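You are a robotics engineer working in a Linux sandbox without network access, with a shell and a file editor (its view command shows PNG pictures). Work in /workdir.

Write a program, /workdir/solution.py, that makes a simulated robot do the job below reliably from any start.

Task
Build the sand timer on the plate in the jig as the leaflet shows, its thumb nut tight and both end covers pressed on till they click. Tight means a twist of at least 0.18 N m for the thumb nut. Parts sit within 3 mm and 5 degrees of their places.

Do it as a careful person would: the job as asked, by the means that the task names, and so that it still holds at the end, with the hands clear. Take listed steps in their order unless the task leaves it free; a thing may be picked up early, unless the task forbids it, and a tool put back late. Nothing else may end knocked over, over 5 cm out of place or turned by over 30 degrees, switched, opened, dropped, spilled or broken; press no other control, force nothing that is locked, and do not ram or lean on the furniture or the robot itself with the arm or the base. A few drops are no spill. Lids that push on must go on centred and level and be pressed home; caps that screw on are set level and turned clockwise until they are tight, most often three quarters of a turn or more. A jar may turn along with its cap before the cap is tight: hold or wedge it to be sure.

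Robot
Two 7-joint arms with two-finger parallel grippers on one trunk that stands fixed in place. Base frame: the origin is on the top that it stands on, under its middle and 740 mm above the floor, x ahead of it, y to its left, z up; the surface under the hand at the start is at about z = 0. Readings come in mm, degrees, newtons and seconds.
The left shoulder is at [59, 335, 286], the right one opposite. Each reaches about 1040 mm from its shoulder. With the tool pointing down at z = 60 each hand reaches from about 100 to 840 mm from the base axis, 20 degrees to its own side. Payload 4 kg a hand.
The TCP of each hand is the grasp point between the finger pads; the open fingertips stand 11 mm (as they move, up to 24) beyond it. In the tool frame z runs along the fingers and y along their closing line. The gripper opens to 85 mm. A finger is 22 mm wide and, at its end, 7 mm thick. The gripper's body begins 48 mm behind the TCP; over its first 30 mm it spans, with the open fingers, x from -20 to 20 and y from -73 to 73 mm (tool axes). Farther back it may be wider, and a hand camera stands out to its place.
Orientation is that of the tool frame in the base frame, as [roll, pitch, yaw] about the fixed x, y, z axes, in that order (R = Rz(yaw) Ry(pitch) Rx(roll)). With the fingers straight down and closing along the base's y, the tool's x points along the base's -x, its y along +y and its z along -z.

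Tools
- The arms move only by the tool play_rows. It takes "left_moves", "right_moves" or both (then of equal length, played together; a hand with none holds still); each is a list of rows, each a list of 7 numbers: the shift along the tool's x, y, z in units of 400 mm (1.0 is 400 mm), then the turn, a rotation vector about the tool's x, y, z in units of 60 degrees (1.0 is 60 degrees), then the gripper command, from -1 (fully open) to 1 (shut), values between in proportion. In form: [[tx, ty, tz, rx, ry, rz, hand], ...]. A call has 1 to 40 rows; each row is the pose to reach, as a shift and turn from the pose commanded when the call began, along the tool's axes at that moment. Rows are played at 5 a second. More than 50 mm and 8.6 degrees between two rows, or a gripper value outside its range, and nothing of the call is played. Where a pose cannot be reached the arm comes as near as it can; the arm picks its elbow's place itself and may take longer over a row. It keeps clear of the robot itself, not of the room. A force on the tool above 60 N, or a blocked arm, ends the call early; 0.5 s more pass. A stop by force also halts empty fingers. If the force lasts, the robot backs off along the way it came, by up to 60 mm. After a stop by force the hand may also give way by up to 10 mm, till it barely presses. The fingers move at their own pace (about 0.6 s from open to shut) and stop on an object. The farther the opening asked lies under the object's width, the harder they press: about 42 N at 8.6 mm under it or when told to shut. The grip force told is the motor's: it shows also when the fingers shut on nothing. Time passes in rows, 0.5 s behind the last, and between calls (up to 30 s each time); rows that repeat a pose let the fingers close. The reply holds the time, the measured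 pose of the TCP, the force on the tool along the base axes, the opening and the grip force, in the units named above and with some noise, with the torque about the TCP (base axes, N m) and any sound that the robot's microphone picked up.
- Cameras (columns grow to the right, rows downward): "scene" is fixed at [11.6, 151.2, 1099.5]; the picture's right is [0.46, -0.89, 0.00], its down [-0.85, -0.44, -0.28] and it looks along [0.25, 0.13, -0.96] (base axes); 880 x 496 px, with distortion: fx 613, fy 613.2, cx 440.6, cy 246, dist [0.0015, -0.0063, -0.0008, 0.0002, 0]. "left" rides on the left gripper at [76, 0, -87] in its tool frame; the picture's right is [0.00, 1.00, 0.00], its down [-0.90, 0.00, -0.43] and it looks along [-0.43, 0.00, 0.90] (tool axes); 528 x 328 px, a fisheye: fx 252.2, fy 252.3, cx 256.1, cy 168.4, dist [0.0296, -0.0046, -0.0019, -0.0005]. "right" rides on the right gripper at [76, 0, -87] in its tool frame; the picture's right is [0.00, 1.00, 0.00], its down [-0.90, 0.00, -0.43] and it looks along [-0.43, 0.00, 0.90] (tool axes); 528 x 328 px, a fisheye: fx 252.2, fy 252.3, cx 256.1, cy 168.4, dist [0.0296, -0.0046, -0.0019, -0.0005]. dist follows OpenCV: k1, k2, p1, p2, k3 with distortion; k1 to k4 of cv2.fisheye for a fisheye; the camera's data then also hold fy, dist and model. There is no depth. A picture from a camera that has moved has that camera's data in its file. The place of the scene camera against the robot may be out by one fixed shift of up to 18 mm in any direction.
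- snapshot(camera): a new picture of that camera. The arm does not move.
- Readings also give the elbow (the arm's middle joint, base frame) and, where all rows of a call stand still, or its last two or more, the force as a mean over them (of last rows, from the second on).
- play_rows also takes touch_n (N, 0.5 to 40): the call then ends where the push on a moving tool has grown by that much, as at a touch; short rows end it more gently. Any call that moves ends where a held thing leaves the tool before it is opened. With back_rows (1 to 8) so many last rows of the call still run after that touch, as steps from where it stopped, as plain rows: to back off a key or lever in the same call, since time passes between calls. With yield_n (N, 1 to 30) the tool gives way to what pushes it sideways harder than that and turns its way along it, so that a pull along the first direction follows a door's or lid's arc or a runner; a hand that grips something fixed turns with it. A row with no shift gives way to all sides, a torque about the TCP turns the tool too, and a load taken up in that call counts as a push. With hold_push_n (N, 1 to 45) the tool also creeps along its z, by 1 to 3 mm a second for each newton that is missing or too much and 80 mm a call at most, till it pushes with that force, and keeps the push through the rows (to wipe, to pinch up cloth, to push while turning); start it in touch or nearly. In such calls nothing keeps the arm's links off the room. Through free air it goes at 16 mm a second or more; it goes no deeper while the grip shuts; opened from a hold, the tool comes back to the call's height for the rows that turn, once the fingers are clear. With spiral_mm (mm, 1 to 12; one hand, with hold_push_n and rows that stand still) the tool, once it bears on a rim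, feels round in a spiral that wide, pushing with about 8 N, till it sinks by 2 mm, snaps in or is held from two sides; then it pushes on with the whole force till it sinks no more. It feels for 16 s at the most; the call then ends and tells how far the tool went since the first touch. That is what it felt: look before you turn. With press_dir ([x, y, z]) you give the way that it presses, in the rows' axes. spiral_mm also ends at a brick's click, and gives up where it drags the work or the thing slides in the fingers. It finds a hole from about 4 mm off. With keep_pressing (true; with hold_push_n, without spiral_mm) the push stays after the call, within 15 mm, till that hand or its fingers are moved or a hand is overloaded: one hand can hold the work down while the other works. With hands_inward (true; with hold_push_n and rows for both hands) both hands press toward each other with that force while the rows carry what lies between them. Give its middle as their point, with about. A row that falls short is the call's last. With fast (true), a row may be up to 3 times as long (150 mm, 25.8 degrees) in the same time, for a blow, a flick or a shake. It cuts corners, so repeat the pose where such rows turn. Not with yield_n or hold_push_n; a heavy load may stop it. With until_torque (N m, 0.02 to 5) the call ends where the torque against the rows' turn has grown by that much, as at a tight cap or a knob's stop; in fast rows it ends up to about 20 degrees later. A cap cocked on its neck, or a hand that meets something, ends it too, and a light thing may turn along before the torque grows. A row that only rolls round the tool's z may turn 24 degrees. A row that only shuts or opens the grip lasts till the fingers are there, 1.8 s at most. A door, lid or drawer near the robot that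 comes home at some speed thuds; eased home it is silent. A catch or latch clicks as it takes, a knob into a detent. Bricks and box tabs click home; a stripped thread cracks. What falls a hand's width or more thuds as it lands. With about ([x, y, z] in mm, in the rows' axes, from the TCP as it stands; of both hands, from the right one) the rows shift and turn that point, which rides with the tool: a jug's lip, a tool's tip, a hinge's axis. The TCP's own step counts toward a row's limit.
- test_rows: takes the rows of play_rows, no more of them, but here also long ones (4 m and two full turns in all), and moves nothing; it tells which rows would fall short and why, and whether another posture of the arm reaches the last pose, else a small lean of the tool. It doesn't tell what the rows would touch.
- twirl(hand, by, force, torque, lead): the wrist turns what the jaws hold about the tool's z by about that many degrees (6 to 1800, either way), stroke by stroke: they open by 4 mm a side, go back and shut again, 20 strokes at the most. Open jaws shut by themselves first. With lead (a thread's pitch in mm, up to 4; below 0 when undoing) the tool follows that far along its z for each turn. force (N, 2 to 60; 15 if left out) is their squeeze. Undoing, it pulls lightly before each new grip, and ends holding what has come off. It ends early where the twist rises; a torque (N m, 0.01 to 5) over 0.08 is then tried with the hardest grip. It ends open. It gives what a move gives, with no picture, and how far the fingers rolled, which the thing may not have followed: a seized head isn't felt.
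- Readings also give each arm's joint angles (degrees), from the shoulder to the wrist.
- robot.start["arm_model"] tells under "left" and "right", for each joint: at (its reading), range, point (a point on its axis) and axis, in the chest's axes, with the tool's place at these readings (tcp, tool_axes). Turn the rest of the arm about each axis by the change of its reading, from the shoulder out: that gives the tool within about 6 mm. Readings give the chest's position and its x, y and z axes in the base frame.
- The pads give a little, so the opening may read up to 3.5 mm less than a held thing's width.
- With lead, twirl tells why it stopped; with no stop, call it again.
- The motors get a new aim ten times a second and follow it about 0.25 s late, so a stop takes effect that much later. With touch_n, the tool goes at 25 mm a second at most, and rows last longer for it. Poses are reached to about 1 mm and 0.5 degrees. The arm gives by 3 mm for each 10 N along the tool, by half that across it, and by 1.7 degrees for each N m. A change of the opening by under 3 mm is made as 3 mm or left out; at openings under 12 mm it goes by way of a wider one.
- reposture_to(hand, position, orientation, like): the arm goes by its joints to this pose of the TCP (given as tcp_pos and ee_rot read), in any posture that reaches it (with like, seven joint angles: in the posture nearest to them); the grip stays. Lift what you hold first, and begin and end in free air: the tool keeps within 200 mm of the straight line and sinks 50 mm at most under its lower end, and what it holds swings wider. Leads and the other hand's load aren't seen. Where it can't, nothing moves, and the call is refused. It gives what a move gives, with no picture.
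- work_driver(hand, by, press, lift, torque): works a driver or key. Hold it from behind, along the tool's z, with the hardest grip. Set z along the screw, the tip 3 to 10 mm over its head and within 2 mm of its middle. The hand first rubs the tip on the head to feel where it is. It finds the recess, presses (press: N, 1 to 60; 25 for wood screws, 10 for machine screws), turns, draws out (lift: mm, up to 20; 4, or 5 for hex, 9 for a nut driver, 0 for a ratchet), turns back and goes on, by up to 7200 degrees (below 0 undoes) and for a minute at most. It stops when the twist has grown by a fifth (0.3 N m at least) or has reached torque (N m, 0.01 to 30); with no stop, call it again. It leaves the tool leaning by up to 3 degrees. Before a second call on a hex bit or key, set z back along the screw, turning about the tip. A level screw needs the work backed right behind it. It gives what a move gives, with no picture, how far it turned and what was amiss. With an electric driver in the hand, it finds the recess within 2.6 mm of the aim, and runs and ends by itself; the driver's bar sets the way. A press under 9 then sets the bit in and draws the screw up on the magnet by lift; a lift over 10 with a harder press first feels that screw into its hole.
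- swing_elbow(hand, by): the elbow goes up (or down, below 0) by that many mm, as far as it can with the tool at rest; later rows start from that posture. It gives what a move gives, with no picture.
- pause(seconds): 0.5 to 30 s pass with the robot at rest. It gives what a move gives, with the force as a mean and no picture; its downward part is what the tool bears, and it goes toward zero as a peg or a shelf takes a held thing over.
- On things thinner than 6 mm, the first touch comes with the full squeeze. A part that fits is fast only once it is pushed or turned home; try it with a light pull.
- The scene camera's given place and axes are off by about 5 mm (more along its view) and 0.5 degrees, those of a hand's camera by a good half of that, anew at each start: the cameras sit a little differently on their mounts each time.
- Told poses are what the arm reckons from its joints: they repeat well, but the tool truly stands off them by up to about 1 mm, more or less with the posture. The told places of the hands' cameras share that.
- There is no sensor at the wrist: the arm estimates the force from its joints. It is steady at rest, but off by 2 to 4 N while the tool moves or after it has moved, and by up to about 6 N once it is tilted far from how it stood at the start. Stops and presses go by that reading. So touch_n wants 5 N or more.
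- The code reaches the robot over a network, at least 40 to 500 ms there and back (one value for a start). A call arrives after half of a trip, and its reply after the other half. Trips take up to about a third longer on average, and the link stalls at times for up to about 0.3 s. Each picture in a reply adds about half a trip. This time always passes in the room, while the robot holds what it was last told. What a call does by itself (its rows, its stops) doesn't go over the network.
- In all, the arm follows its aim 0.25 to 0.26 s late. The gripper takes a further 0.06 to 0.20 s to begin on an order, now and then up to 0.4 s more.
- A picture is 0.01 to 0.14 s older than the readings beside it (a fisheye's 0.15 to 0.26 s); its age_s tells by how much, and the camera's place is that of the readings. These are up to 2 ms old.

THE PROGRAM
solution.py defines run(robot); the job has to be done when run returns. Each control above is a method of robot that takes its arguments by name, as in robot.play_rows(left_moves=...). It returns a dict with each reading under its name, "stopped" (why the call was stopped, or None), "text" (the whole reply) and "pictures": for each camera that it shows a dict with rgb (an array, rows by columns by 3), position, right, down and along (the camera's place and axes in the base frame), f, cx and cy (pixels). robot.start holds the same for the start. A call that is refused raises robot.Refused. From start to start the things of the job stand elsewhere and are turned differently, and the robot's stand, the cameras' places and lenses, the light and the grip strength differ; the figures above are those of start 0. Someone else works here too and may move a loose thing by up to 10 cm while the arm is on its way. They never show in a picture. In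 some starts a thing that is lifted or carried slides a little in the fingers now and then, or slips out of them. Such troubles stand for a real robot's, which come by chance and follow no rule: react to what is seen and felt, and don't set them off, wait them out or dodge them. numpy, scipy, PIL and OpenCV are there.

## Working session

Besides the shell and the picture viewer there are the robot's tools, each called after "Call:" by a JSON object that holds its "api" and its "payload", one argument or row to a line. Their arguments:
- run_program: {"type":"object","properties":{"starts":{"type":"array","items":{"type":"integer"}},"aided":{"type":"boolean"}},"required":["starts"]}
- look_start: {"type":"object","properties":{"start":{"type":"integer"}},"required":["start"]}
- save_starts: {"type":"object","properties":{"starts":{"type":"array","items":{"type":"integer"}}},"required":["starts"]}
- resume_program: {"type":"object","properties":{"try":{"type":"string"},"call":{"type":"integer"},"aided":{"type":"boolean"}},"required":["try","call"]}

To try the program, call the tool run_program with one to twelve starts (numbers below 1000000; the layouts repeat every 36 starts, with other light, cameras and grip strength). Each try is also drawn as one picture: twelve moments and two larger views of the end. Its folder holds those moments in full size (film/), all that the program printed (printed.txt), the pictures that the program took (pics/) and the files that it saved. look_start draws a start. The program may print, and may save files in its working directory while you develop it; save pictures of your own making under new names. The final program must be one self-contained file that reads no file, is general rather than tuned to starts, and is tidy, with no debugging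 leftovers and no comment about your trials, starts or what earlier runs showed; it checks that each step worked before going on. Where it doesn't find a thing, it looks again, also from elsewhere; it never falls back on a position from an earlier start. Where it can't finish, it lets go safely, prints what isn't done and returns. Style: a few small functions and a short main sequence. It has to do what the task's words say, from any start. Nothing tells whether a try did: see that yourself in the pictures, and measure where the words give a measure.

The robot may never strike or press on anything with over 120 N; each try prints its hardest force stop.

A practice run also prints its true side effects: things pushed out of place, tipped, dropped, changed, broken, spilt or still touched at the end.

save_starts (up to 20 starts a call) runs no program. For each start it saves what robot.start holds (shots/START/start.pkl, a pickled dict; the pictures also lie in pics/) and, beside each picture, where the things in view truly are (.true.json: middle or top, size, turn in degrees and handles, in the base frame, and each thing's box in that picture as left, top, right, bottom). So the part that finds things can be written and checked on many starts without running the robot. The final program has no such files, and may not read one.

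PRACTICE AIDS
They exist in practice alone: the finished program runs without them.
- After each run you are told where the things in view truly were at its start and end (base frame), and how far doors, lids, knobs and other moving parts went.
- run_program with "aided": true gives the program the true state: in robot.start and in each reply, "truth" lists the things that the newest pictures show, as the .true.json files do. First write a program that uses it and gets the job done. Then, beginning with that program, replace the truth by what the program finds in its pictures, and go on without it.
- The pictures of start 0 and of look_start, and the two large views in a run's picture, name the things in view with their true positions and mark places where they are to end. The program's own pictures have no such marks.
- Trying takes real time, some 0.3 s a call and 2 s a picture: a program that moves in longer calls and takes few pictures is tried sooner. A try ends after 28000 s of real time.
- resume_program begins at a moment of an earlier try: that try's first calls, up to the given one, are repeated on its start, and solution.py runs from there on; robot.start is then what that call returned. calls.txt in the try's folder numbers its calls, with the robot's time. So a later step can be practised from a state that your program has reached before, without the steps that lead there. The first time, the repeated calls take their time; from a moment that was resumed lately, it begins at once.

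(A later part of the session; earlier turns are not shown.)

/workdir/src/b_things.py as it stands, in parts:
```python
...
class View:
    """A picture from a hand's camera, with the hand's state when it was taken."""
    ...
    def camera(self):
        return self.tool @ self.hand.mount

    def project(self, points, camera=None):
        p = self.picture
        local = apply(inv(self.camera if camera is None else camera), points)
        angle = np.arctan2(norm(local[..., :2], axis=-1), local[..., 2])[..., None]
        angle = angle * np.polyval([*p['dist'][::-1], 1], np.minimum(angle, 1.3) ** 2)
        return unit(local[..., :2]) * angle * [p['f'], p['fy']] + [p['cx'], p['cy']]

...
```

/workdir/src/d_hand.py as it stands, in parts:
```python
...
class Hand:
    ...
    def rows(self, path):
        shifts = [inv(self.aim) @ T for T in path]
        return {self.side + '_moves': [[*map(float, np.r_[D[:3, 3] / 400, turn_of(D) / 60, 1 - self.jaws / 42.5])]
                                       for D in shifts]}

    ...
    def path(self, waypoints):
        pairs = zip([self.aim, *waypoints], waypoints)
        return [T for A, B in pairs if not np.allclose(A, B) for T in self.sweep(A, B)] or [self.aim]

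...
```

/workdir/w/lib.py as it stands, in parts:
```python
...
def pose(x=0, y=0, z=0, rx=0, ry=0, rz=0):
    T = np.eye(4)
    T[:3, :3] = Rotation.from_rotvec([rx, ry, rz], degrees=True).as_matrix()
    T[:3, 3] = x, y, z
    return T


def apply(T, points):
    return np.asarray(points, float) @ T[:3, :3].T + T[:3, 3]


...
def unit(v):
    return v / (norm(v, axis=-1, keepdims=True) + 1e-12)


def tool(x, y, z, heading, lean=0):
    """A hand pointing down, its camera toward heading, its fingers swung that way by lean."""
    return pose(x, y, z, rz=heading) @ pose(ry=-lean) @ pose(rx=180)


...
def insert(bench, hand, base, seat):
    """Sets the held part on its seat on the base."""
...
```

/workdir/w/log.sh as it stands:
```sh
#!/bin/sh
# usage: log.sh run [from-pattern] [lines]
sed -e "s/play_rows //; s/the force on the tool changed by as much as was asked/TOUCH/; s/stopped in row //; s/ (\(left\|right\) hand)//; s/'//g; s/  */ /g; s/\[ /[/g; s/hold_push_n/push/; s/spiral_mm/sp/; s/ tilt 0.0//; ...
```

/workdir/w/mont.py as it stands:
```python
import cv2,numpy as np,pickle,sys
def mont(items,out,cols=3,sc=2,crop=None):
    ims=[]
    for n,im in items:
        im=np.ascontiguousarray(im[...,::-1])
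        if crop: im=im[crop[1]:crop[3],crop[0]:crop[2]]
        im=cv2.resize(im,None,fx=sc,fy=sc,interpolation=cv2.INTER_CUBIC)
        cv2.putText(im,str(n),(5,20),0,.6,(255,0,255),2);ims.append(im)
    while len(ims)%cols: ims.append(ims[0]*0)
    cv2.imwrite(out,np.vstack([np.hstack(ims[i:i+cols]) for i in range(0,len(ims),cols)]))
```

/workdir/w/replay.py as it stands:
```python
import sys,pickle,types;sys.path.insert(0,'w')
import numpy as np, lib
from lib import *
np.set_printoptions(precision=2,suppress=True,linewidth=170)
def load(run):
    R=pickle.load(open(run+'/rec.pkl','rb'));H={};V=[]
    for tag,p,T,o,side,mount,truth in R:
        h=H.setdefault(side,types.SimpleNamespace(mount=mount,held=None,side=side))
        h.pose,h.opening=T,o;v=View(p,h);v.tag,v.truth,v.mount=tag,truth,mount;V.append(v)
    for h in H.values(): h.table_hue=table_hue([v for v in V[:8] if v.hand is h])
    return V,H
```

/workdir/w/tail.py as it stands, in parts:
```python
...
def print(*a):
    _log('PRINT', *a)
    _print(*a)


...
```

```bash
cd /workdir && w/log.sh 017_start0 'fit tighten' 70 | tail -n +6 | grep -v 'cover'; echo; w/log.sh 017_start7 'fit tighten' 45 | tail -n +6 | grep -v cover
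```

```text
[217 513s] fit tighten #41 nut [370. 210. 46.9] yaw -89.9 tilt 0.3 share 0.82 moved 0.7 ERR [-0. -0. -0.1] 68.1
[226 536s] fit inspect #43 glass [436.3 -50.6 8.6] yaw -162 tilt 0.8 share 0.81 moved 4.5 ERR [-3.7 -1.6 -0.4] 0
[231 543s] l {touch_n: 6} z 27.9 F [-0.3, -0.6, 2.1] w 27.6 
[233 545s] picked glass left [-36. -0. 18.8] yaw 180 tilt 180 opening 18
[233 545s] insert glass goal tcp [370.5 173.2 90. ]
[239 554s] fit regard_load #45 glass [370. 208.8 94.1] yaw 90.2 tilt 0.6 share 0.76 moved 0.9 ERR [-0. 3.8 0.1] 0.2
[239 554s] fit insert #45 board [370.2 210. 32. ] yaw -90 share 0.86 moved 0.8 ERR [0.2 -0. 0. ] -0
[244 560s] l {touch_n: 6} z 98 F [-1.5, -0.5, 0.9] w 18 w 4: TOUCH 
[251 566s] fit regard_load #47 glass [370. 209.7 92.6] yaw 89.7 tilt 0.3 share 0.68 moved 1.5 ERR [0. 3.7 0.6] -0.3
[251 566s] fit insert #47 board [370.2 209.7 32. ] yaw -90.1 share 0.82 moved 0.3 ERR [0.2 -0.3 0. ] -0.1
[256 572s] l {touch_n: 6} z 97.7 F [-1.8, 0.4, 1.4] w 18 w 4: TOUCH 
[263 578s] fit regard_load #49 glass [370. 211.1 93.3] yaw 90 tilt 0.3 share 0.73 moved 2 ERR [0. 5.1 0.3] -0
[263 578s] fit insert #49 board [370.1 209.8 32. ] yaw -90 share 0.85 moved 0.2 ERR [0.1 -0.2 0. ] -0
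[268 583s] l {touch_n: 6} z 98.3 F [-0.7, 0.8, -1] w 18 w 4: TOUCH 
[269 584s] PRINT glass: it does not go in; trying again
[270 585s] PUT DOWN glass [329.2 -110. 9. ] yaw 89.9
[273 591s] fit regard_load #50 glass [328.3 -111.3 31.5] yaw 88.8 tilt 0.6 share 0.36 moved 3.2 ERR [-0.7 2.7 0.5] -1.2
[278 597s] l {touch_n: 6} z 28.3 F [-0.8, 1.6, 2.4] w 18 w 7: TOUCH 
[280 600s] SEARCH glass
[290 614s] locate glass [327.1 -112.6 9.1] yaw 88.6
[296 623s] fit inspect #55 glass [328.2 -112.3 9.8] yaw 88.5 tilt 1.1 share 0.48 moved 3.3 ERR [-0.8 1.7 0.8] -1.5
[296 623s] SEARCH glass
[305 636s] locate glass [327.5 -112.9 9.1] yaw 88.8
[311 645s] fit inspect #60 glass [328.2 -112.6 11. ] yaw 88.1 tilt 1.9 share 0.48 moved 6.2 ERR [-0.8 1.4 2. ] -1.9
[311 645s] SEARCH glass
[321 659s] locate glass [327.1 -113.2 9.1] yaw 88.6
[327 668s] fit inspect #65 glass [328.4 -111.4 9.2] yaw 88.4 tilt 1.3 share 0.45 moved 3.8 ERR [-0.6 2.6 0.2] -1.6
[327 668s] SEARCH glass
[336 680s] locate glass [327.4 -112.6 9.1] yaw 88.7
[342 690s] fit inspect #70 glass [328.5 -111.6 9.7] yaw 88.3 tilt 1.5 share 0.45 moved 4.1 ERR [-0.5 2.4 0.7] -1.7
[342 690s] SEARCH glass
[351 703s] locate glass [327.4 -112.8 9.1] yaw 88.6
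[357 712s] fit inspect #75 glass [328.3 -112.6 10.1] yaw 88.3 tilt 1.2 share 0.47 moved 3.7 ERR [-0.7 1.4 1.1] -1.7
[357 712s] SEARCH glass
[367 726s] locate glass [327.2 -112.5 9.1] yaw 88.7
[373 735s] fit inspect #80 glass [328.6 -112.2 9.5] yaw 88.4 tilt 0.6 share 0.43 moved 2.3 ERR [-0.4 1.8 0.5] -1.6
[373 735s] SEARCH glass
[382 748s] locate glass [327.1 -112.4 9. ] yaw 88.8
[382 748s] PRINT glass: it could not be taken; trying again
[382 748s] SEARCH glass
[392 765s] locate glass [327.3 -112.6 9. ] yaw 88.6
[398 775s] fit inspect #88 glass [328.2 -112.6 8.4] yaw 88.5 tilt 0.5 share 0.46 moved 1.8 ERR [-0.8 1.4 -0.6] -1.5
[398 775s] SEARCH glass
[407 787s] locate glass [327.4 -112.7 9.1] yaw 88.6
[413 796s] fit inspect #93 glass [328.5 -113. 9.3] yaw 88.1 tilt 0.5 share 0.42 moved 2.8 ERR [-0.5 1. 0.3] -1.9
[413 796s] SEARCH glass
[423 810s] locate glass [327.1 -112.8 9. ] yaw 88.7
[429 819s] fit inspect #98 glass [328.5 -110.9 9.3] yaw 88.3 tilt 1.3 share 0.46 moved 4.1 ERR [-0.5 3.1 0.3] -1.7
[429 819s] SEARCH glass
[438 832s] locate glass [327.5 -112.8 9. ] yaw 88.7
[444 841s] fit inspect #103 glass [328.3 -112.3 10.1] yaw 88.3 tilt 1 share 0.47 moved 3.5 ERR [-0.7 1.7 1.1] -1.7
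[444 841s] SEARCH glass
[453 854s] locate glass [327.2 -112.5 9.1] yaw 88.7
[459 863s] fit inspect #108 glass [328.5 -112.1 9.7] yaw 88.3 tilt 0.9 share 0.47 moved 2.7 ERR [-0.5 1.9 0.7] -1.7
[459 863s] SEARCH glass
[469 877s] locate glass [327.4 -112.9 9.1] yaw 88.6
[475 886s] fit inspect #113 glass [328. -112.7 10.5] yaw 88.4 tilt 1.5 share 0.46 moved 4.7 ERR [-1. 1.3 1.5] -1.6
[475 886s] SEARCH glass
[484 899s] locate glass [327.3 -112.4 9.1] yaw 88.8
[484 899s] PRINT glass: it could not be taken; trying again
[484 899s] SEARCH glass
[494 916s] locate glass [327.2 -112.8 9. ] yaw 88.7
[500 926s] fit inspect #121 glass [328.2 -110.8 9.4] yaw 88.5 tilt 1.6 share 0.45 moved 4.5 ERR [-0.8 3.2 0.4] -1.5
[500 926s] SEARCH glass
[509 938s] locate glass [327.6 -112.8 9.1] yaw 88.7

[214 507s] fit tighten #41 nut [320.2 209.8 47.7] yaw -89.9 tilt 0.2 share 0.89 moved 1.3 ERR [0.2 -0.2 0.7] -80.9
[220 512s] fit inspect #43 glass [213.6 198.5 8. ] yaw 90.5 share 0.41 moved 5.1 ERR [-3.4 0.5 -1. ] -1.5
[220 512s] SEARCH glass
[230 528s] locate glass [214.7 197.6 9.2] yaw 90.4
[236 537s] fit inspect #48 glass [213.4 198.4 8.7] yaw 90.2 tilt 0.2 share 0.49 moved 2.2 ERR [-3.6 0.4 -0.3] -1.8
[236 537s] SEARCH glass
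[245 550s] locate glass [214.5 198.1 9.1] yaw 90.6
[251 558s] fit inspect #53 glass [213.7 197.8 5.8] yaw 90.4 tilt 0.9 share 0.48 moved 5.4 ERR [-3.3 -0.2 -3.2] -1.6
[251 558s] SEARCH glass
[261 573s] locate glass [214. 198.4 9.1] yaw 90.5
[267 581s] fit inspect #58 glass [213.6 198.2 8.3] yaw 90.4 tilt 0.2 share 0.48 moved 1.5 ERR [-3.4 0.2 -0.7] -1.6
[267 581s] SEARCH glass
[276 594s] locate glass [214.6 198.1 9.2] yaw 90.6
[282 604s] fit inspect #63 glass [213.3 198.6 7.7] yaw 90.5 tilt 0.1 share 0.46 moved 2.3 ERR [-3.7 0.6 -1.3] -1.5
[282 604s] SEARCH glass
[291 617s] locate glass [214.5 198.2 9.1] yaw 90.5
[297 625s] fit inspect #68 glass [213.4 199.2 7.9] yaw 90.5 tilt 0.1 share 0.43 moved 2.1 ERR [-3.6 1.2 -1.1] -1.5
[297 625s] SEARCH glass
[306 638s] locate glass [214.6 198.2 9.2] yaw 90.6
[306 638s] PRINT glass: it could not be taken; trying again
[306 638s] SEARCH glass
[316 655s] locate glass [214.8 197.6 9. ] yaw 90.6
[322 663s] fit inspect #76 glass [213.4 198.1 7.6] yaw 90.5 tilt 0.3 share 0.44 moved 2.5 ERR [-3.6 0.1 -1.4] -1.5
[322 663s] SEARCH glass
[332 678s] locate glass [214.5 197.2 9.1] yaw 90.5
[338 686s] fit inspect #81 glass [213.7 197.9 9.5] yaw 90.1 tilt 0.6 share 0.50 moved 2.1 ERR [-3.3 -0.1 0.5] -1.9
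[338 686s] SEARCH glass
[347 699s] locate glass [214.8 197.4 9.1] yaw 90.5
[353 707s] fit inspect #86 glass [213.4 198.6 7.8] yaw 90.5 tilt 0.1 share 0.43 moved 2.4 ERR [-3.6 0.6 -1.2] -1.5
[353 707s] SEARCH glass
[362 720s] locate glass [214.7 197.9 9. ] yaw 90.7
[368 728s] fit inspect #91 glass [213.3 198.6 7.9] yaw 90.4 tilt 0.1 share 0.43 moved 2.4 ERR [-3.7 0.6 -1.1] -1.6
[368 728s] SEARCH glass
[377 741s] locate glass [214.7 197.9 9.1] yaw 90.5
[383 749s] fit inspect #96 glass [213.3 198.9 7.6] yaw 90.4 tilt 0.3 share 0.42 moved 2.6 ERR [-3.7 0.9 -1.4] -1.6
[383 749s] SEARCH glass
[393 764s] locate glass [214.3 197.2 9.1] yaw 90.5
[399 772s] fit inspect #101 glass [213.1 198.5 7.3] yaw 90.4 tilt 0.3 share 0.42 moved 2.9 ERR [-3.9 0.5 -1.7] -1.6
[399 772s] SEARCH glass
[408 785s] locate glass [214.7 198.8 9.1] yaw 90.6
```

```bash
cd /workdir && w/log.sh 017_start10 'fit tighten' 24 | tail -n +6; echo;  w/log.sh 017_start9 'fit tighten' 50 | tail -n +6 | grep -v 'locate [^g]'; echo; w/log.sh 017_start5 | grep 'locate glass' | head -3
```

```text
[221 546s] fit tighten #41 nut [370.1 159.7 47.3] yaw -90.1 tilt 0.4 share 0.91 moved 0.6 ERR [0.1 -0.3 0.3] -74.1
[230 566s] fit inspect #43 glass [432.5 -66.3 18.6] yaw -71.4 tilt 3.1 share 0.66 moved 3.5 ERR [-0.5 -0.3 0.6] -0.4
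[235 574s] l {touch_n: 6} z 35 F [0, 0.4, 0.4] w 26.9 
[237 576s] picked glass left [36. 0. 18.8] yaw 0 tilt 180 opening 18
[237 576s] insert glass goal tcp [370.3 123.4 89.9]
[243 584s] fit regard_load #45 glass [370.5 161.6 93.5] yaw -90.5 tilt 6.7 share 0.64 moved 16.1 ERR [0.5 2.6 2.5] -0.5
[243 584s] fit insert #45 board [370.5 159.5 32. ] yaw -89.7 share 0.23 moved 1.1 ERR [54.5 13.5 -7. ] 46.3
[243 584s] PRINT glass: the board is not where it was; trying again
[244 585s] PUT DOWN glass [130.6 -40.3 9. ] yaw -90
[247 591s] fit regard_load #46 glass [128.3 -39.8 33.1] yaw -89.3 tilt 0.6 share 0.66 moved 3.1 ERR [-0.7 1.2 2.1] 0.7
[252 597s] l {touch_n: 6} z 27.2 F [-1.2, 0.9, 0.7] w 18 w 6: TOUCH 
[254 600s] SEARCH glass
[264 615s] locate glass [133.5 -42. 9. ] yaw -92.7
[270 624s] fit inspect #51 glass [131.6 -39.5 3.3] yaw -91.3 tilt 2.9 share 0.62 moved 12.7 ERR [-0.4 1.5 -5.7] -1.3
[279 643s] fit inspect #53 glass [131.2 -39.9 1.5] yaw -92.6 tilt 4.3 share 0.41 moved 5.9 ERR [-0.8 1.1 -7.5] -2.6
[279 643s] SEARCH glass
[291 670s] locate glass [135.8 -42.1 9.1] yaw -91.4
[297 679s] fit inspect #58 glass [132.4 -40.3 8.4] yaw -90.1 tilt 0.2 share 0.47 moved 6.5 ERR [0.4 0.7 -0.6] -0.1
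[297 679s] SEARCH glass

[236 524s] fit tighten #44 nut [510.3 -21.1 47. ] yaw 0 tilt 0.4 share 0.85 moved 2.1 ERR [0.3 -1.1 0. ] 36
[245 544s] fit inspect #46 glass [251.4 -71. 16.3] yaw -1.5 tilt 4.1 share 0.57 moved 3.9 ERR [1.4 2. 1.3] -2.5
[250 550s] l {touch_n: 6} z 37.5 F [-0.2, 0.5, 0.2] w 26.8 
[252 552s] picked glass left [36. 0. 18.8] yaw 0 tilt 180 opening 18
[252 552s] insert glass goal tcp [544.2 -20.1 89.5]
[258 561s] fit regard_load #48 glass [507.4 -21.2 92.2] yaw 0.5 tilt 0.6 share 0.58 moved 1.5 ERR [1.4 -0.2 1.2] 0.5
[258 561s] fit insert #48 board [509.1 -20. 32. ] yaw 0.1 share 0.88 moved 0.8 ERR [0.1 0. 0. ] 0.1
[263 566s] l {touch_n: 6} z 91.2 F [-0.7, 0.7, 0.8] w 18 w 6: TOUCH 
[271 573s] fit sits #50 glass [507.7 -19.1 69.4] yaw -0.6 tilt 0.7 share 0.66 moved 4.2 ERR [-0.3 0.9 -1.6] -0.6
[271 573s] sits False
[271 573s] PRINT glass: it does not sit right; trying again
[272 574s] SEARCH glass
[285 600s] locate glass None
[312 647s] locate glass None
[339 694s] locate glass None
[366 749s] locate glass None
[366 749s] PRINT Stopped: it is not to be seen. Not done: sand glass, first cover, second cover, covers pressed home
[367 760s] end; cpu 65.474736923

[55 128s] locate glass [363.6 -104.7 9.2] yaw -50.8
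[235 652s] locate glass [362.7 -105.3 9. ] yaw -51.1
[261 713s] locate glass [362.8 -105. 9. ] yaw -50.9
```

```bash
cd /workdir && cat > w/show2.py <<'EOF'
"""show2.py run:idx,idx run:idx ... [c=cols] [s=scale]"""
import sys,pickle;sys.path.insert(0,'w')
from mont import mont
items=[];c=3;s=1
for a in sys.argv[1:]:
    if a[:2]=='c=': c=int(a[2:])
    elif a[:2]=='s=': s=float(a[2:])
    else:
        run,idx=a.split(':');R=pickle.load(open(f'runs/{run}/rec.pkl','rb'))
        items+=[(f'{run[9:]}:{i} {R[int(i)][0]}',R[int(i)][1]['rgb']) for i in idx.split(',')]
mont(items,'w/a.png',cols=c,sc=s)
EOF
python3 w/show2.py 017_start10:43,44,45 017_start0:43,45,55 017_start7:42,43 017_start9:46,48,49,50 c=3 s=1.2
```

```text
(no output)
```

View /workdir/w/a.png

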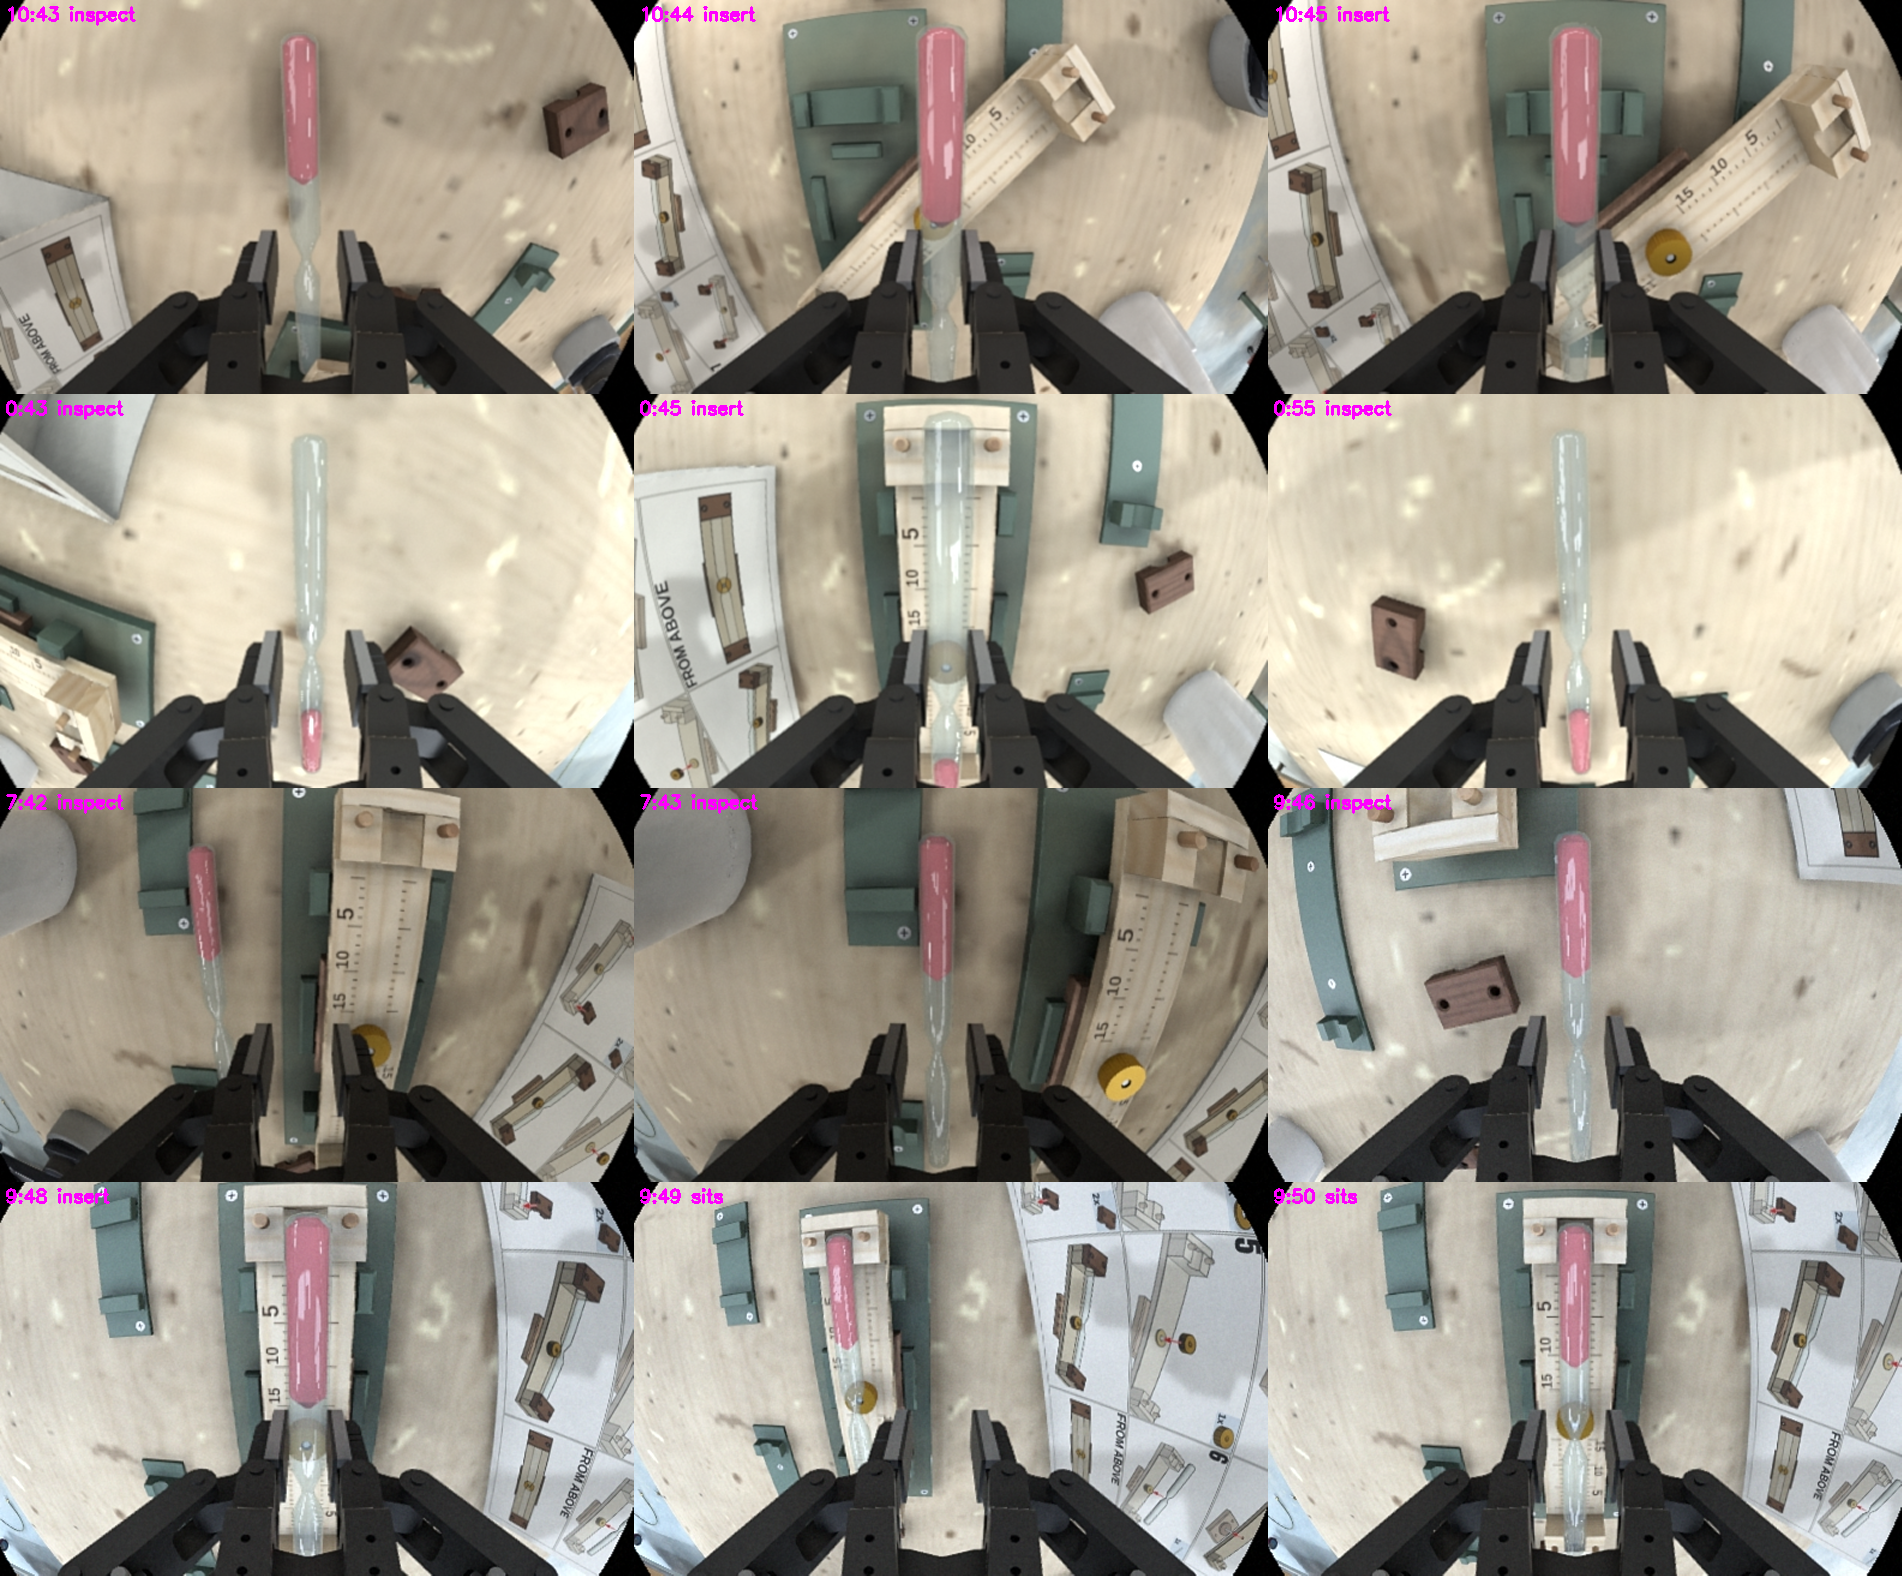

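```bash
cd /workdir && cat > w/glassdata.py <<'EOF'
from replay import *
import glob
out=[]
for run in sorted(glob.glob('runs/017_start*'),key=lambda r:int(r.split('start')[1])):
    V,H=load(run);n=0
    for i,v in enumerate(V):
        g=[t for t in v.truth or [] if t['name']=='sand glass']
        if not g or v.tag not in('inspect','insert','sits'): continue
        T=pose(*g[0]['centre'],rz=g[0]['yaw'])
        if norm((T-v.tool)[:2,3])<115 and abs(abs(np.dot(T[:3,0],v.tool[:3,0]))-1)<.1 and n<8:
            n+=1;out.append((run[5:],i,v.tag,v.picture,v.tool,v.opening,v.mount,T,H[v.hand.side].table_hue))
pickle.dump(out,open('data/glass17.pkl','wb'));print(len(out));print(g[0])
EOF
cat > w/strips.py <<'EOF'
from replay import *
from PIL import Image
D=pickle.load(open('data/glass17.pkl','rb'));rows=[]
for run,i,tag,p,tl,o,m,T,th in D:
    if tag!='inspect' or T[2,3]>9.5: continue
    v=View(p,types.SimpleNamespace(mount=m,held=None,pose=tl,opening=o))
    eye=apply(inv(T),v.camera[:3,3]);side=unit(np.cross([1,0,0],eye))
    if side[1]<0: side=-side
    xs=np.arange(-145,145,1/6);rs=np.arange(-15,15,1/6)
    P=xs[None,:,None]*np.array([1,0,0])+rs[:,None,None]*side
    px=np.float32(v.project(apply(T,P)));im=cv2.remap(p['rgb'],px,None,cv2.INTER_CUBIC)
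    for x in range(-140,141,10): im[:12 if x%50 else 25,int((x+145)*6)]=0
    for r in(-9,9): im[int((r+15)*6),::12]=0
    cv2.putText(im,f'{run}:{i} eye {eye.round()}',(5,172),0,.5,(0,0,255),1);rows.append(im)
print(len(rows));Image.fromarray(np.vstack(rows[1:40:2][:9])).save('w/a.png')
EOF
OMP_NUM_THREADS=1 python3 w/glassdata.py; OMP_NUM_THREADS=1 python3 w/strips.py
```

```text
84
{'name': 'sand glass', 'centre': [370.0, 161.0, 71.0], 'size': [256.0, 18.0, 18.0], 'yaw': -90.0, 'tilt': 0, 'foot_top_z': [62.0, 80.0]}
26
```

View /workdir/w/a.png

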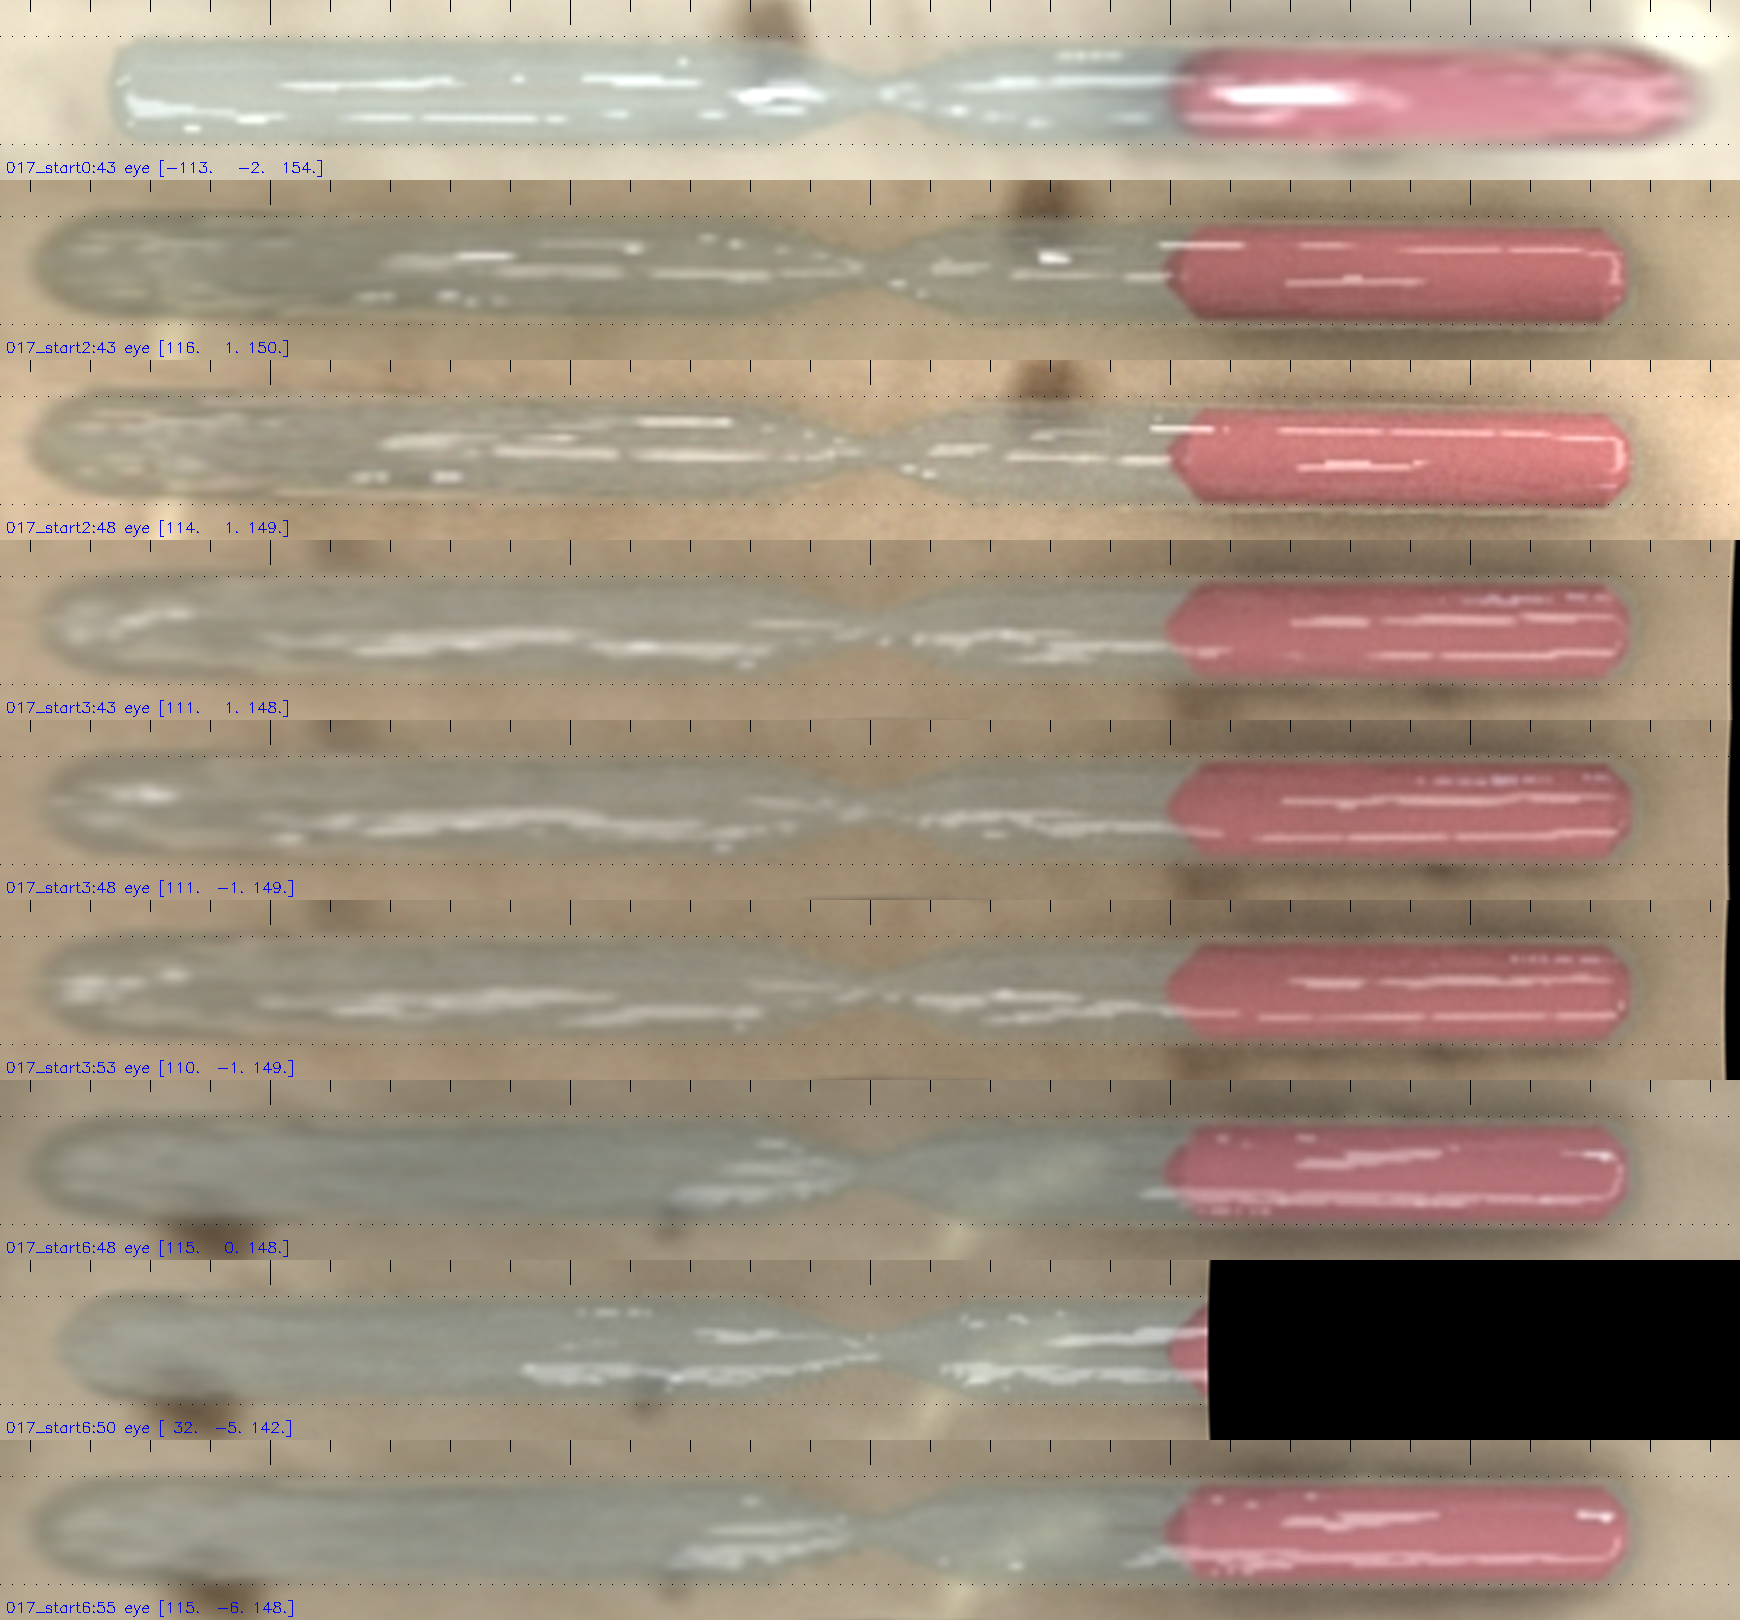

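```bash
cd /workdir && w/log.sh 017_start4 'picked nut' 22; echo; w/log.sh 017_start6 'picked board' 12; echo;  w/log.sh 017_start6 | grep -B5 -A8 'fingers met'; echo; w/log.sh 017_start3 | tail -6; echo; w/log.sh 017_start8 | tail -32 | grep -v 'locate [^c]'
```

```text
[171 274s] picked nut right [-0. 0. 26.9] yaw 75 tilt 180 opening 22.3
[171 274s] insert nut goal tcp [370.5 159.7 79.6]
[172 275s] r {} z 56.8 F [0.8, -2.2, 0.1] w 13.2 1: the held thing left the tool 
[172 275s] PRINT nut: it slipped out of the fingers; trying again
[173 276s] SEARCH nut
[182 289s] locate nut [165.3 235.8 -0. ] yaw 0
[188 296s] fit inspect #38 nut [165.2 235.1 -0.4] yaw 0 tilt 0.5 share 0.90 moved 0.9 ERR [0.2 0.1 -0.4] -3
[188 296s] fit inspect #38 nut [165.4 235.3 -0. ] yaw 0 share 0.95 moved 0.3 ERR [0.4 0.3 -0. ] -3
[193 302s] r {touch_n: 6} z 27.1 F [0.3, 0.4, 1.5] w 34.8 
[195 304s] picked nut right [-0. 0. 26.9] yaw 75 tilt 180 opening 25.2
[195 304s] insert nut goal tcp [370.4 159.6 79.7]
[201 311s] fit regard_load #40 nut [370.1 158.8 67.7] yaw -15 tilt 0.3 share 0.94 moved 0.6 ERR [0.1 -1.2 -0.3] -3
[201 311s] fit insert #40 board [370.4 159.1 32. ] yaw -90 share 0.77 moved 0.3 ERR [0.4 0.1 0. ] -0
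[206 316s] r {touch_n: 6} z 79.7 F [1.3, 0.3, 1.4] w 25.2 4: TOUCH 
[214 323s] fit sits #42 nut [370.8 159.5 52.7] yaw -15 tilt 0.2 share 0.77 moved 0.6 ERR [0.8 -0.5 -0.3] -3
[214 323s] sits True
[220 328s] fit tighten #44 nut [370.8 159.4 53. ] yaw -15 tilt 0.1 share 0.73 moved 0.6 ERR [0.8 -0.6 -0. ] -3
[230 337s] r {push: 6} z 79.8 F [-0.9, -0.2, 6.2] w 25.7 
[231 400s] twirl r {hand: right, by: 1800, force: 20, torque: 0.28, lead: 1} z 77.3 F [0.7, -0.3, 0.3] w 38.4 
[232 473s] twirl r {hand: right, by: 1800, force: 20, torque: 0.28, lead: 1} z 76.9 F [0.8, -0.2, 0.5] w 38.4 
[233 512s] twirl r {hand: right, by: 1800, force: 20, torque: 0.28, lead: 1} z 77.3 F [0.4, -0.3, 0.3] w 38.4 the twist at the wrist rose to the torque asked for 
[238 517s] PRINT Stopped: there is no clear way for the hand. Not done: thumb nut tight, sand glass, first cover, second cover, covers pressed home

[105 248s] picked board left [0. 0. 25.2] yaw 0 tilt 168 opening 52
[105 248s] insert board goal tcp [320. 109.7 57.8]
[106 249s] l {} z 55.9 F [-0.9, -0.8, 0.2] w 40.5 1: the held thing left the tool 
[106 249s] PRINT board: it slipped out of the fingers; trying again
[107 251s] SEARCH board
[116 269s] locate board [360.3 395.8 -0.1] yaw 36.3
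[122 280s] fit inspect #26 board [360.3 395.8 -0.5] yaw 36.3 tilt 0.1 share 0.85 moved 0.8 ERR [-0.7 -0.2 -0.5] 0.3
[122 280s] fit inspect #26 board [360.7 395.9 -0. ] yaw 36.3 share 0.83 moved 0.5 ERR [-0.3 -0.1 -0. ] 0.3
[127 289s] l {touch_n: 6} z 24.7 F [-2.2, -0.6, 0.1] w 61.2 
[129 292s] picked board left [0. 0. 25.2] yaw 0 tilt 168 opening 52
[129 292s] insert board goal tcp [320. 110.1 57. ]
[136 305s] fit regard_load #28 board [319.4 109.6 67.5] yaw -89.7 tilt 0.2 share 0.84 moved 1.2 ERR [-0.6 -0.4 0.5] 0.3

[315 794s] fit sits #61 glass [320.6 109.2 70.3] yaw -90.6 tilt 0.4 share 0.62 moved 1.9 ERR [0.6 0.2 -0.7] -0.6
[315 794s] sits True
[321 803s] fit inspect #63 cover [212.2 -213.9 0.3] yaw 77.1 tilt 0.2 share 0.56 moved 0.8 ERR [52.2 -16.9 0.3] 2.1
[321 803s] fit inspect #63 cover [212.2 -213.8 0. ] yaw 77.1 share 0.56 moved 0.1 ERR [52.2 -16.8 0. ] 2.1
[326 811s] l {touch_n: 6} z 35.9 F [0, 1.6, 1.4] w 60.9 w 5: TOUCH 
[326 811s] PRINT cover: the fingers met something on the way down; trying again
[327 812s] SEARCH cover
[337 830s] locate cover [160. -196.9 0.2] yaw 74.5
[344 844s] fit inspect #68 cover [160.2 -197. 0.4] yaw 74.5 tilt 0.6 share 0.80 moved 0.5 ERR [0.2 -0. 0.4] -0.5
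[344 844s] fit inspect #68 cover [160.3 -197. 0. ] yaw 74.5 share 0.80 moved 0.1 ERR [0.3 0. 0. ] -0.5
[349 853s] l {touch_n: 6} z 25.7 F [0.4, 1.3, -0.4] w 61.2 
[351 856s] picked cover left [0. -0. 25.7] yaw 180 tilt 168 opening 52
[351 856s] insert cover goal tcp [319.4 -12.6 98.1]
[357 865s] fit regard_load #70 cover [318.8 -12.6 93.9] yaw 89.6 tilt 1.1 share 0.64 moved 0.8 ERR [-0.2 0.4 -0.1] -0.4

[387 775s] l {push: 24} z 111.9 F [-8.9, 7.4, 23.4] w 13.9 heard: snap
[388 776s] l {push: 5} z 112.1 F [-1.6, 1.9, 4.9] w 13.9 
[389 778s] r {push: 24} z 112.5 F [-3.5, -1.4, 23.6] w 13.6 heard: snap
[390 780s] r {push: 5} z 112.6 F [0.6, 1.2, 5.8] w 13.6 
[395 787s] PRINT Stopped: the hand did not arrive (None). Not done: covers pressed home
[399 801s] end; cpu 47.758526131

[229 547s] insert glass goal tcp [369.6 173.9 89.5]
[235 555s] fit regard_load #45 glass [370.1 209.7 93.8] yaw -90.3 tilt 1.8 share 0.67 moved 4.7 ERR [0.1 -1.3 0.8] 0.7
[235 555s] fit insert #45 board [369.7 209.9 32. ] yaw -89.7 share 0.75 moved 1.1 ERR [-0.3 -0.1 0. ] 0.3
[240 561s] r {touch_n: 6} z 90.5 F [-0.1, -0.7, 2.7] w 18 6: TOUCH 
[248 569s] fit sits #47 glass [370.3 211.6 72. ] yaw -90 tilt 0.7 share 0.71 moved 3.1 ERR [0.3 -0.4 1. ] 0
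[248 569s] sits True
[254 577s] fit inspect #49 cover [457.6 -154.3 0.1] yaw 84.6 tilt 0.8 share 0.77 moved 1.2 ERR [-0.4 -0.3 0.1] -0.4
[254 577s] fit inspect #49 cover [457.6 -154.4 0. ] yaw 84.8 share 0.78 moved 0.2 ERR [-0.4 -0.4 0. ] -0.2
[259 583s] r {touch_n: 6} z 23.6 F [-0.8, 0.9, 1] w 60.8 
[261 585s] picked cover right [0. 0. 23.9] yaw 0 tilt 180 opening 52
[261 585s] insert cover goal tcp [370.3 86.8 96.7]
[267 593s] fit regard_load #51 cover [369.8 86.5 94.4] yaw 90.6 tilt 0.9 share 0.67 moved 1.4 ERR [-0.2 -0.5 0.4] -0.4
[267 593s] fit insert #51 board [369.7 210.1 32. ] yaw -89.9 share 0.78 moved 0.4 ERR [-0.3 0.1 0. ] 0.1
[272 598s] r {touch_n: 6} z 96.3 F [-0.3, -0.3, 1.8] w 52 
[280 606s] fit sits #53 cover [370.4 87. 72.6] yaw 90.6 tilt 0.9 share 0.79 moved 1 ERR [0.4 -0. 0.6] -0.4
[280 606s] sits True
[286 614s] fit inspect #55 cover [123.4 216.7 0.7] yaw 149.1 tilt 0.3 share 0.86 moved 0.8 ERR [0.4 -0.3 0.7] 0.1
[286 614s] fit inspect #55 cover [123.1 217. 0. ] yaw 149 share 0.86 moved 0.4 ERR [0.1 -0. 0. ] 0
[291 620s] r {touch_n: 6} z 25.7 F [0.5, 1.7, 1.1] w 61.2 
[293 623s] picked cover right [-0. -0. 25.7] yaw 180 tilt 168 opening 52
[293 623s] insert cover goal tcp [369.3 332.7 97.9]
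[299 632s] fit regard_load #57 cover [368.4 333. 92.7] yaw 90.3 tilt 0.1 share 0.74 moved 1 ERR [0.4 0. 0.7] -0.7
[299 632s] fit insert #57 board [369.7 210. 32. ] yaw -90.1 share 0.75 moved 0.6 ERR [-0.3 -0. 0. ] -0.1
[304 637s] r {touch_n: 6} z 97.9 F [1.8, -0.3, 2.5] w 52 
[309 642s] PRINT cover: there is no clear way for the hand; trying again
[309 642s] SEARCH cover
[321 668s] locate cover None
[347 712s] locate cover None
[374 760s] locate cover None
[402 812s] locate cover None
[402 812s] PRINT Stopped: it is not to be seen. Not done: second cover, covers pressed home
[403 819s] end; cpu 45.280657672
```

View /workdir/runs/017_start3/film.png

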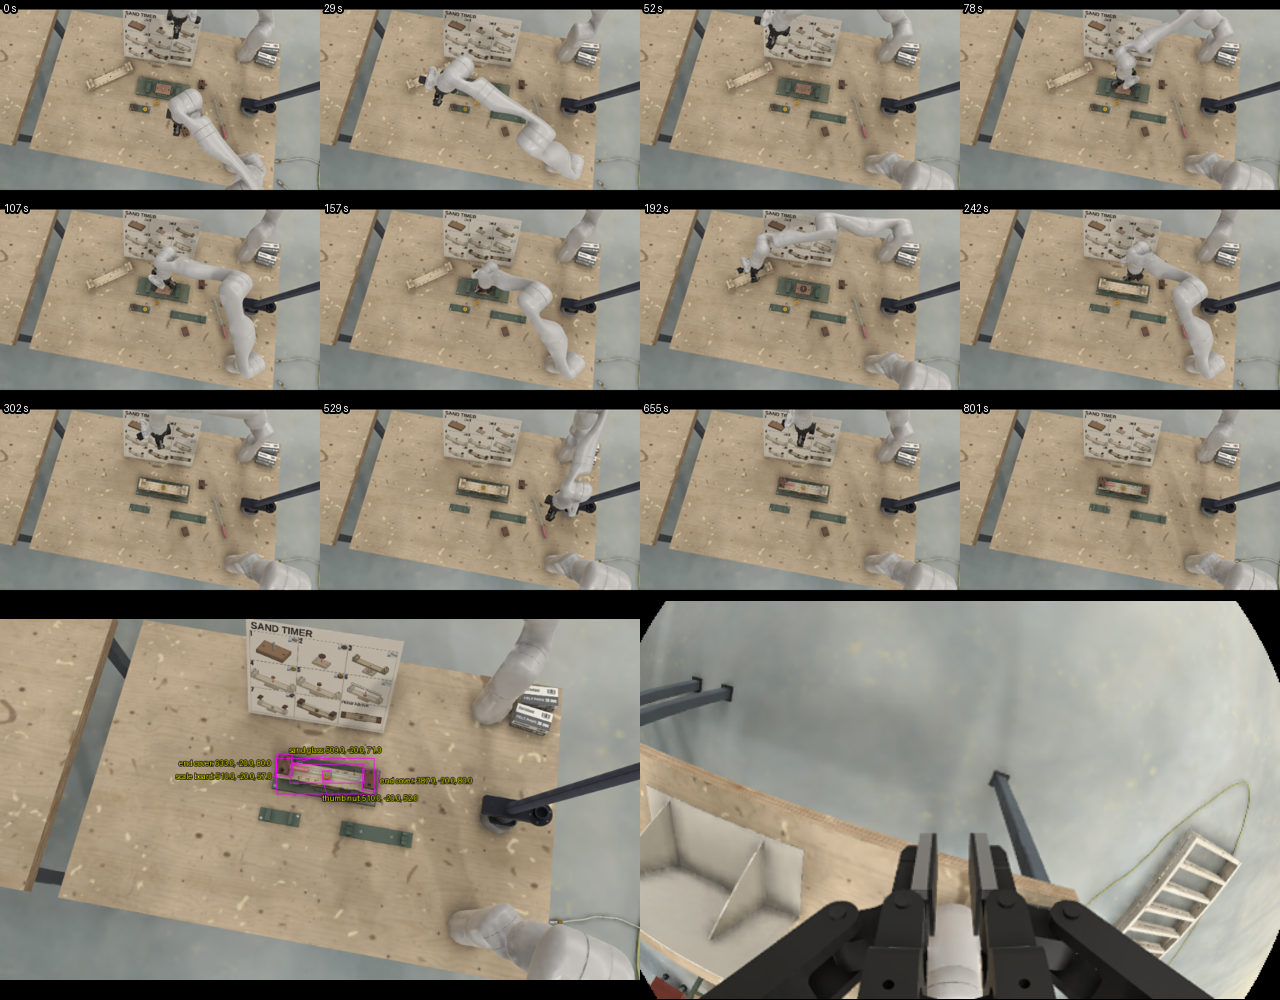

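```bash
cd /workdir && tail -22 runs/017_start3/calls.txt | cut -c1-260; python3 w/show2.py 017_start6:62,63 c=2 s=1
```

```text
378 758.7 s play_rows
379 759.6 s play_rows
380 765.6 s play_rows
381 767.2 s play_rows
382 768.1 s play_rows
383 768.9 s play_rows
384 769.7 s play_rows
385 770.5 s play_rows
386 772.7 s play_rows
387 774.6 s play_rows
388 776.4 s play_rows
389 778.2 s play_rows
390 780.0 s play_rows
391 781.5 s play_rows
392 782.9 s play_rows
393 784.7 s play_rows
394 785.9 s play_rows
395 787.2 s play_rows
396 791.9 s play_rows
397 794.9 s play_rows
398 800.2 s play_rows
399 801.0 s play_rows
```

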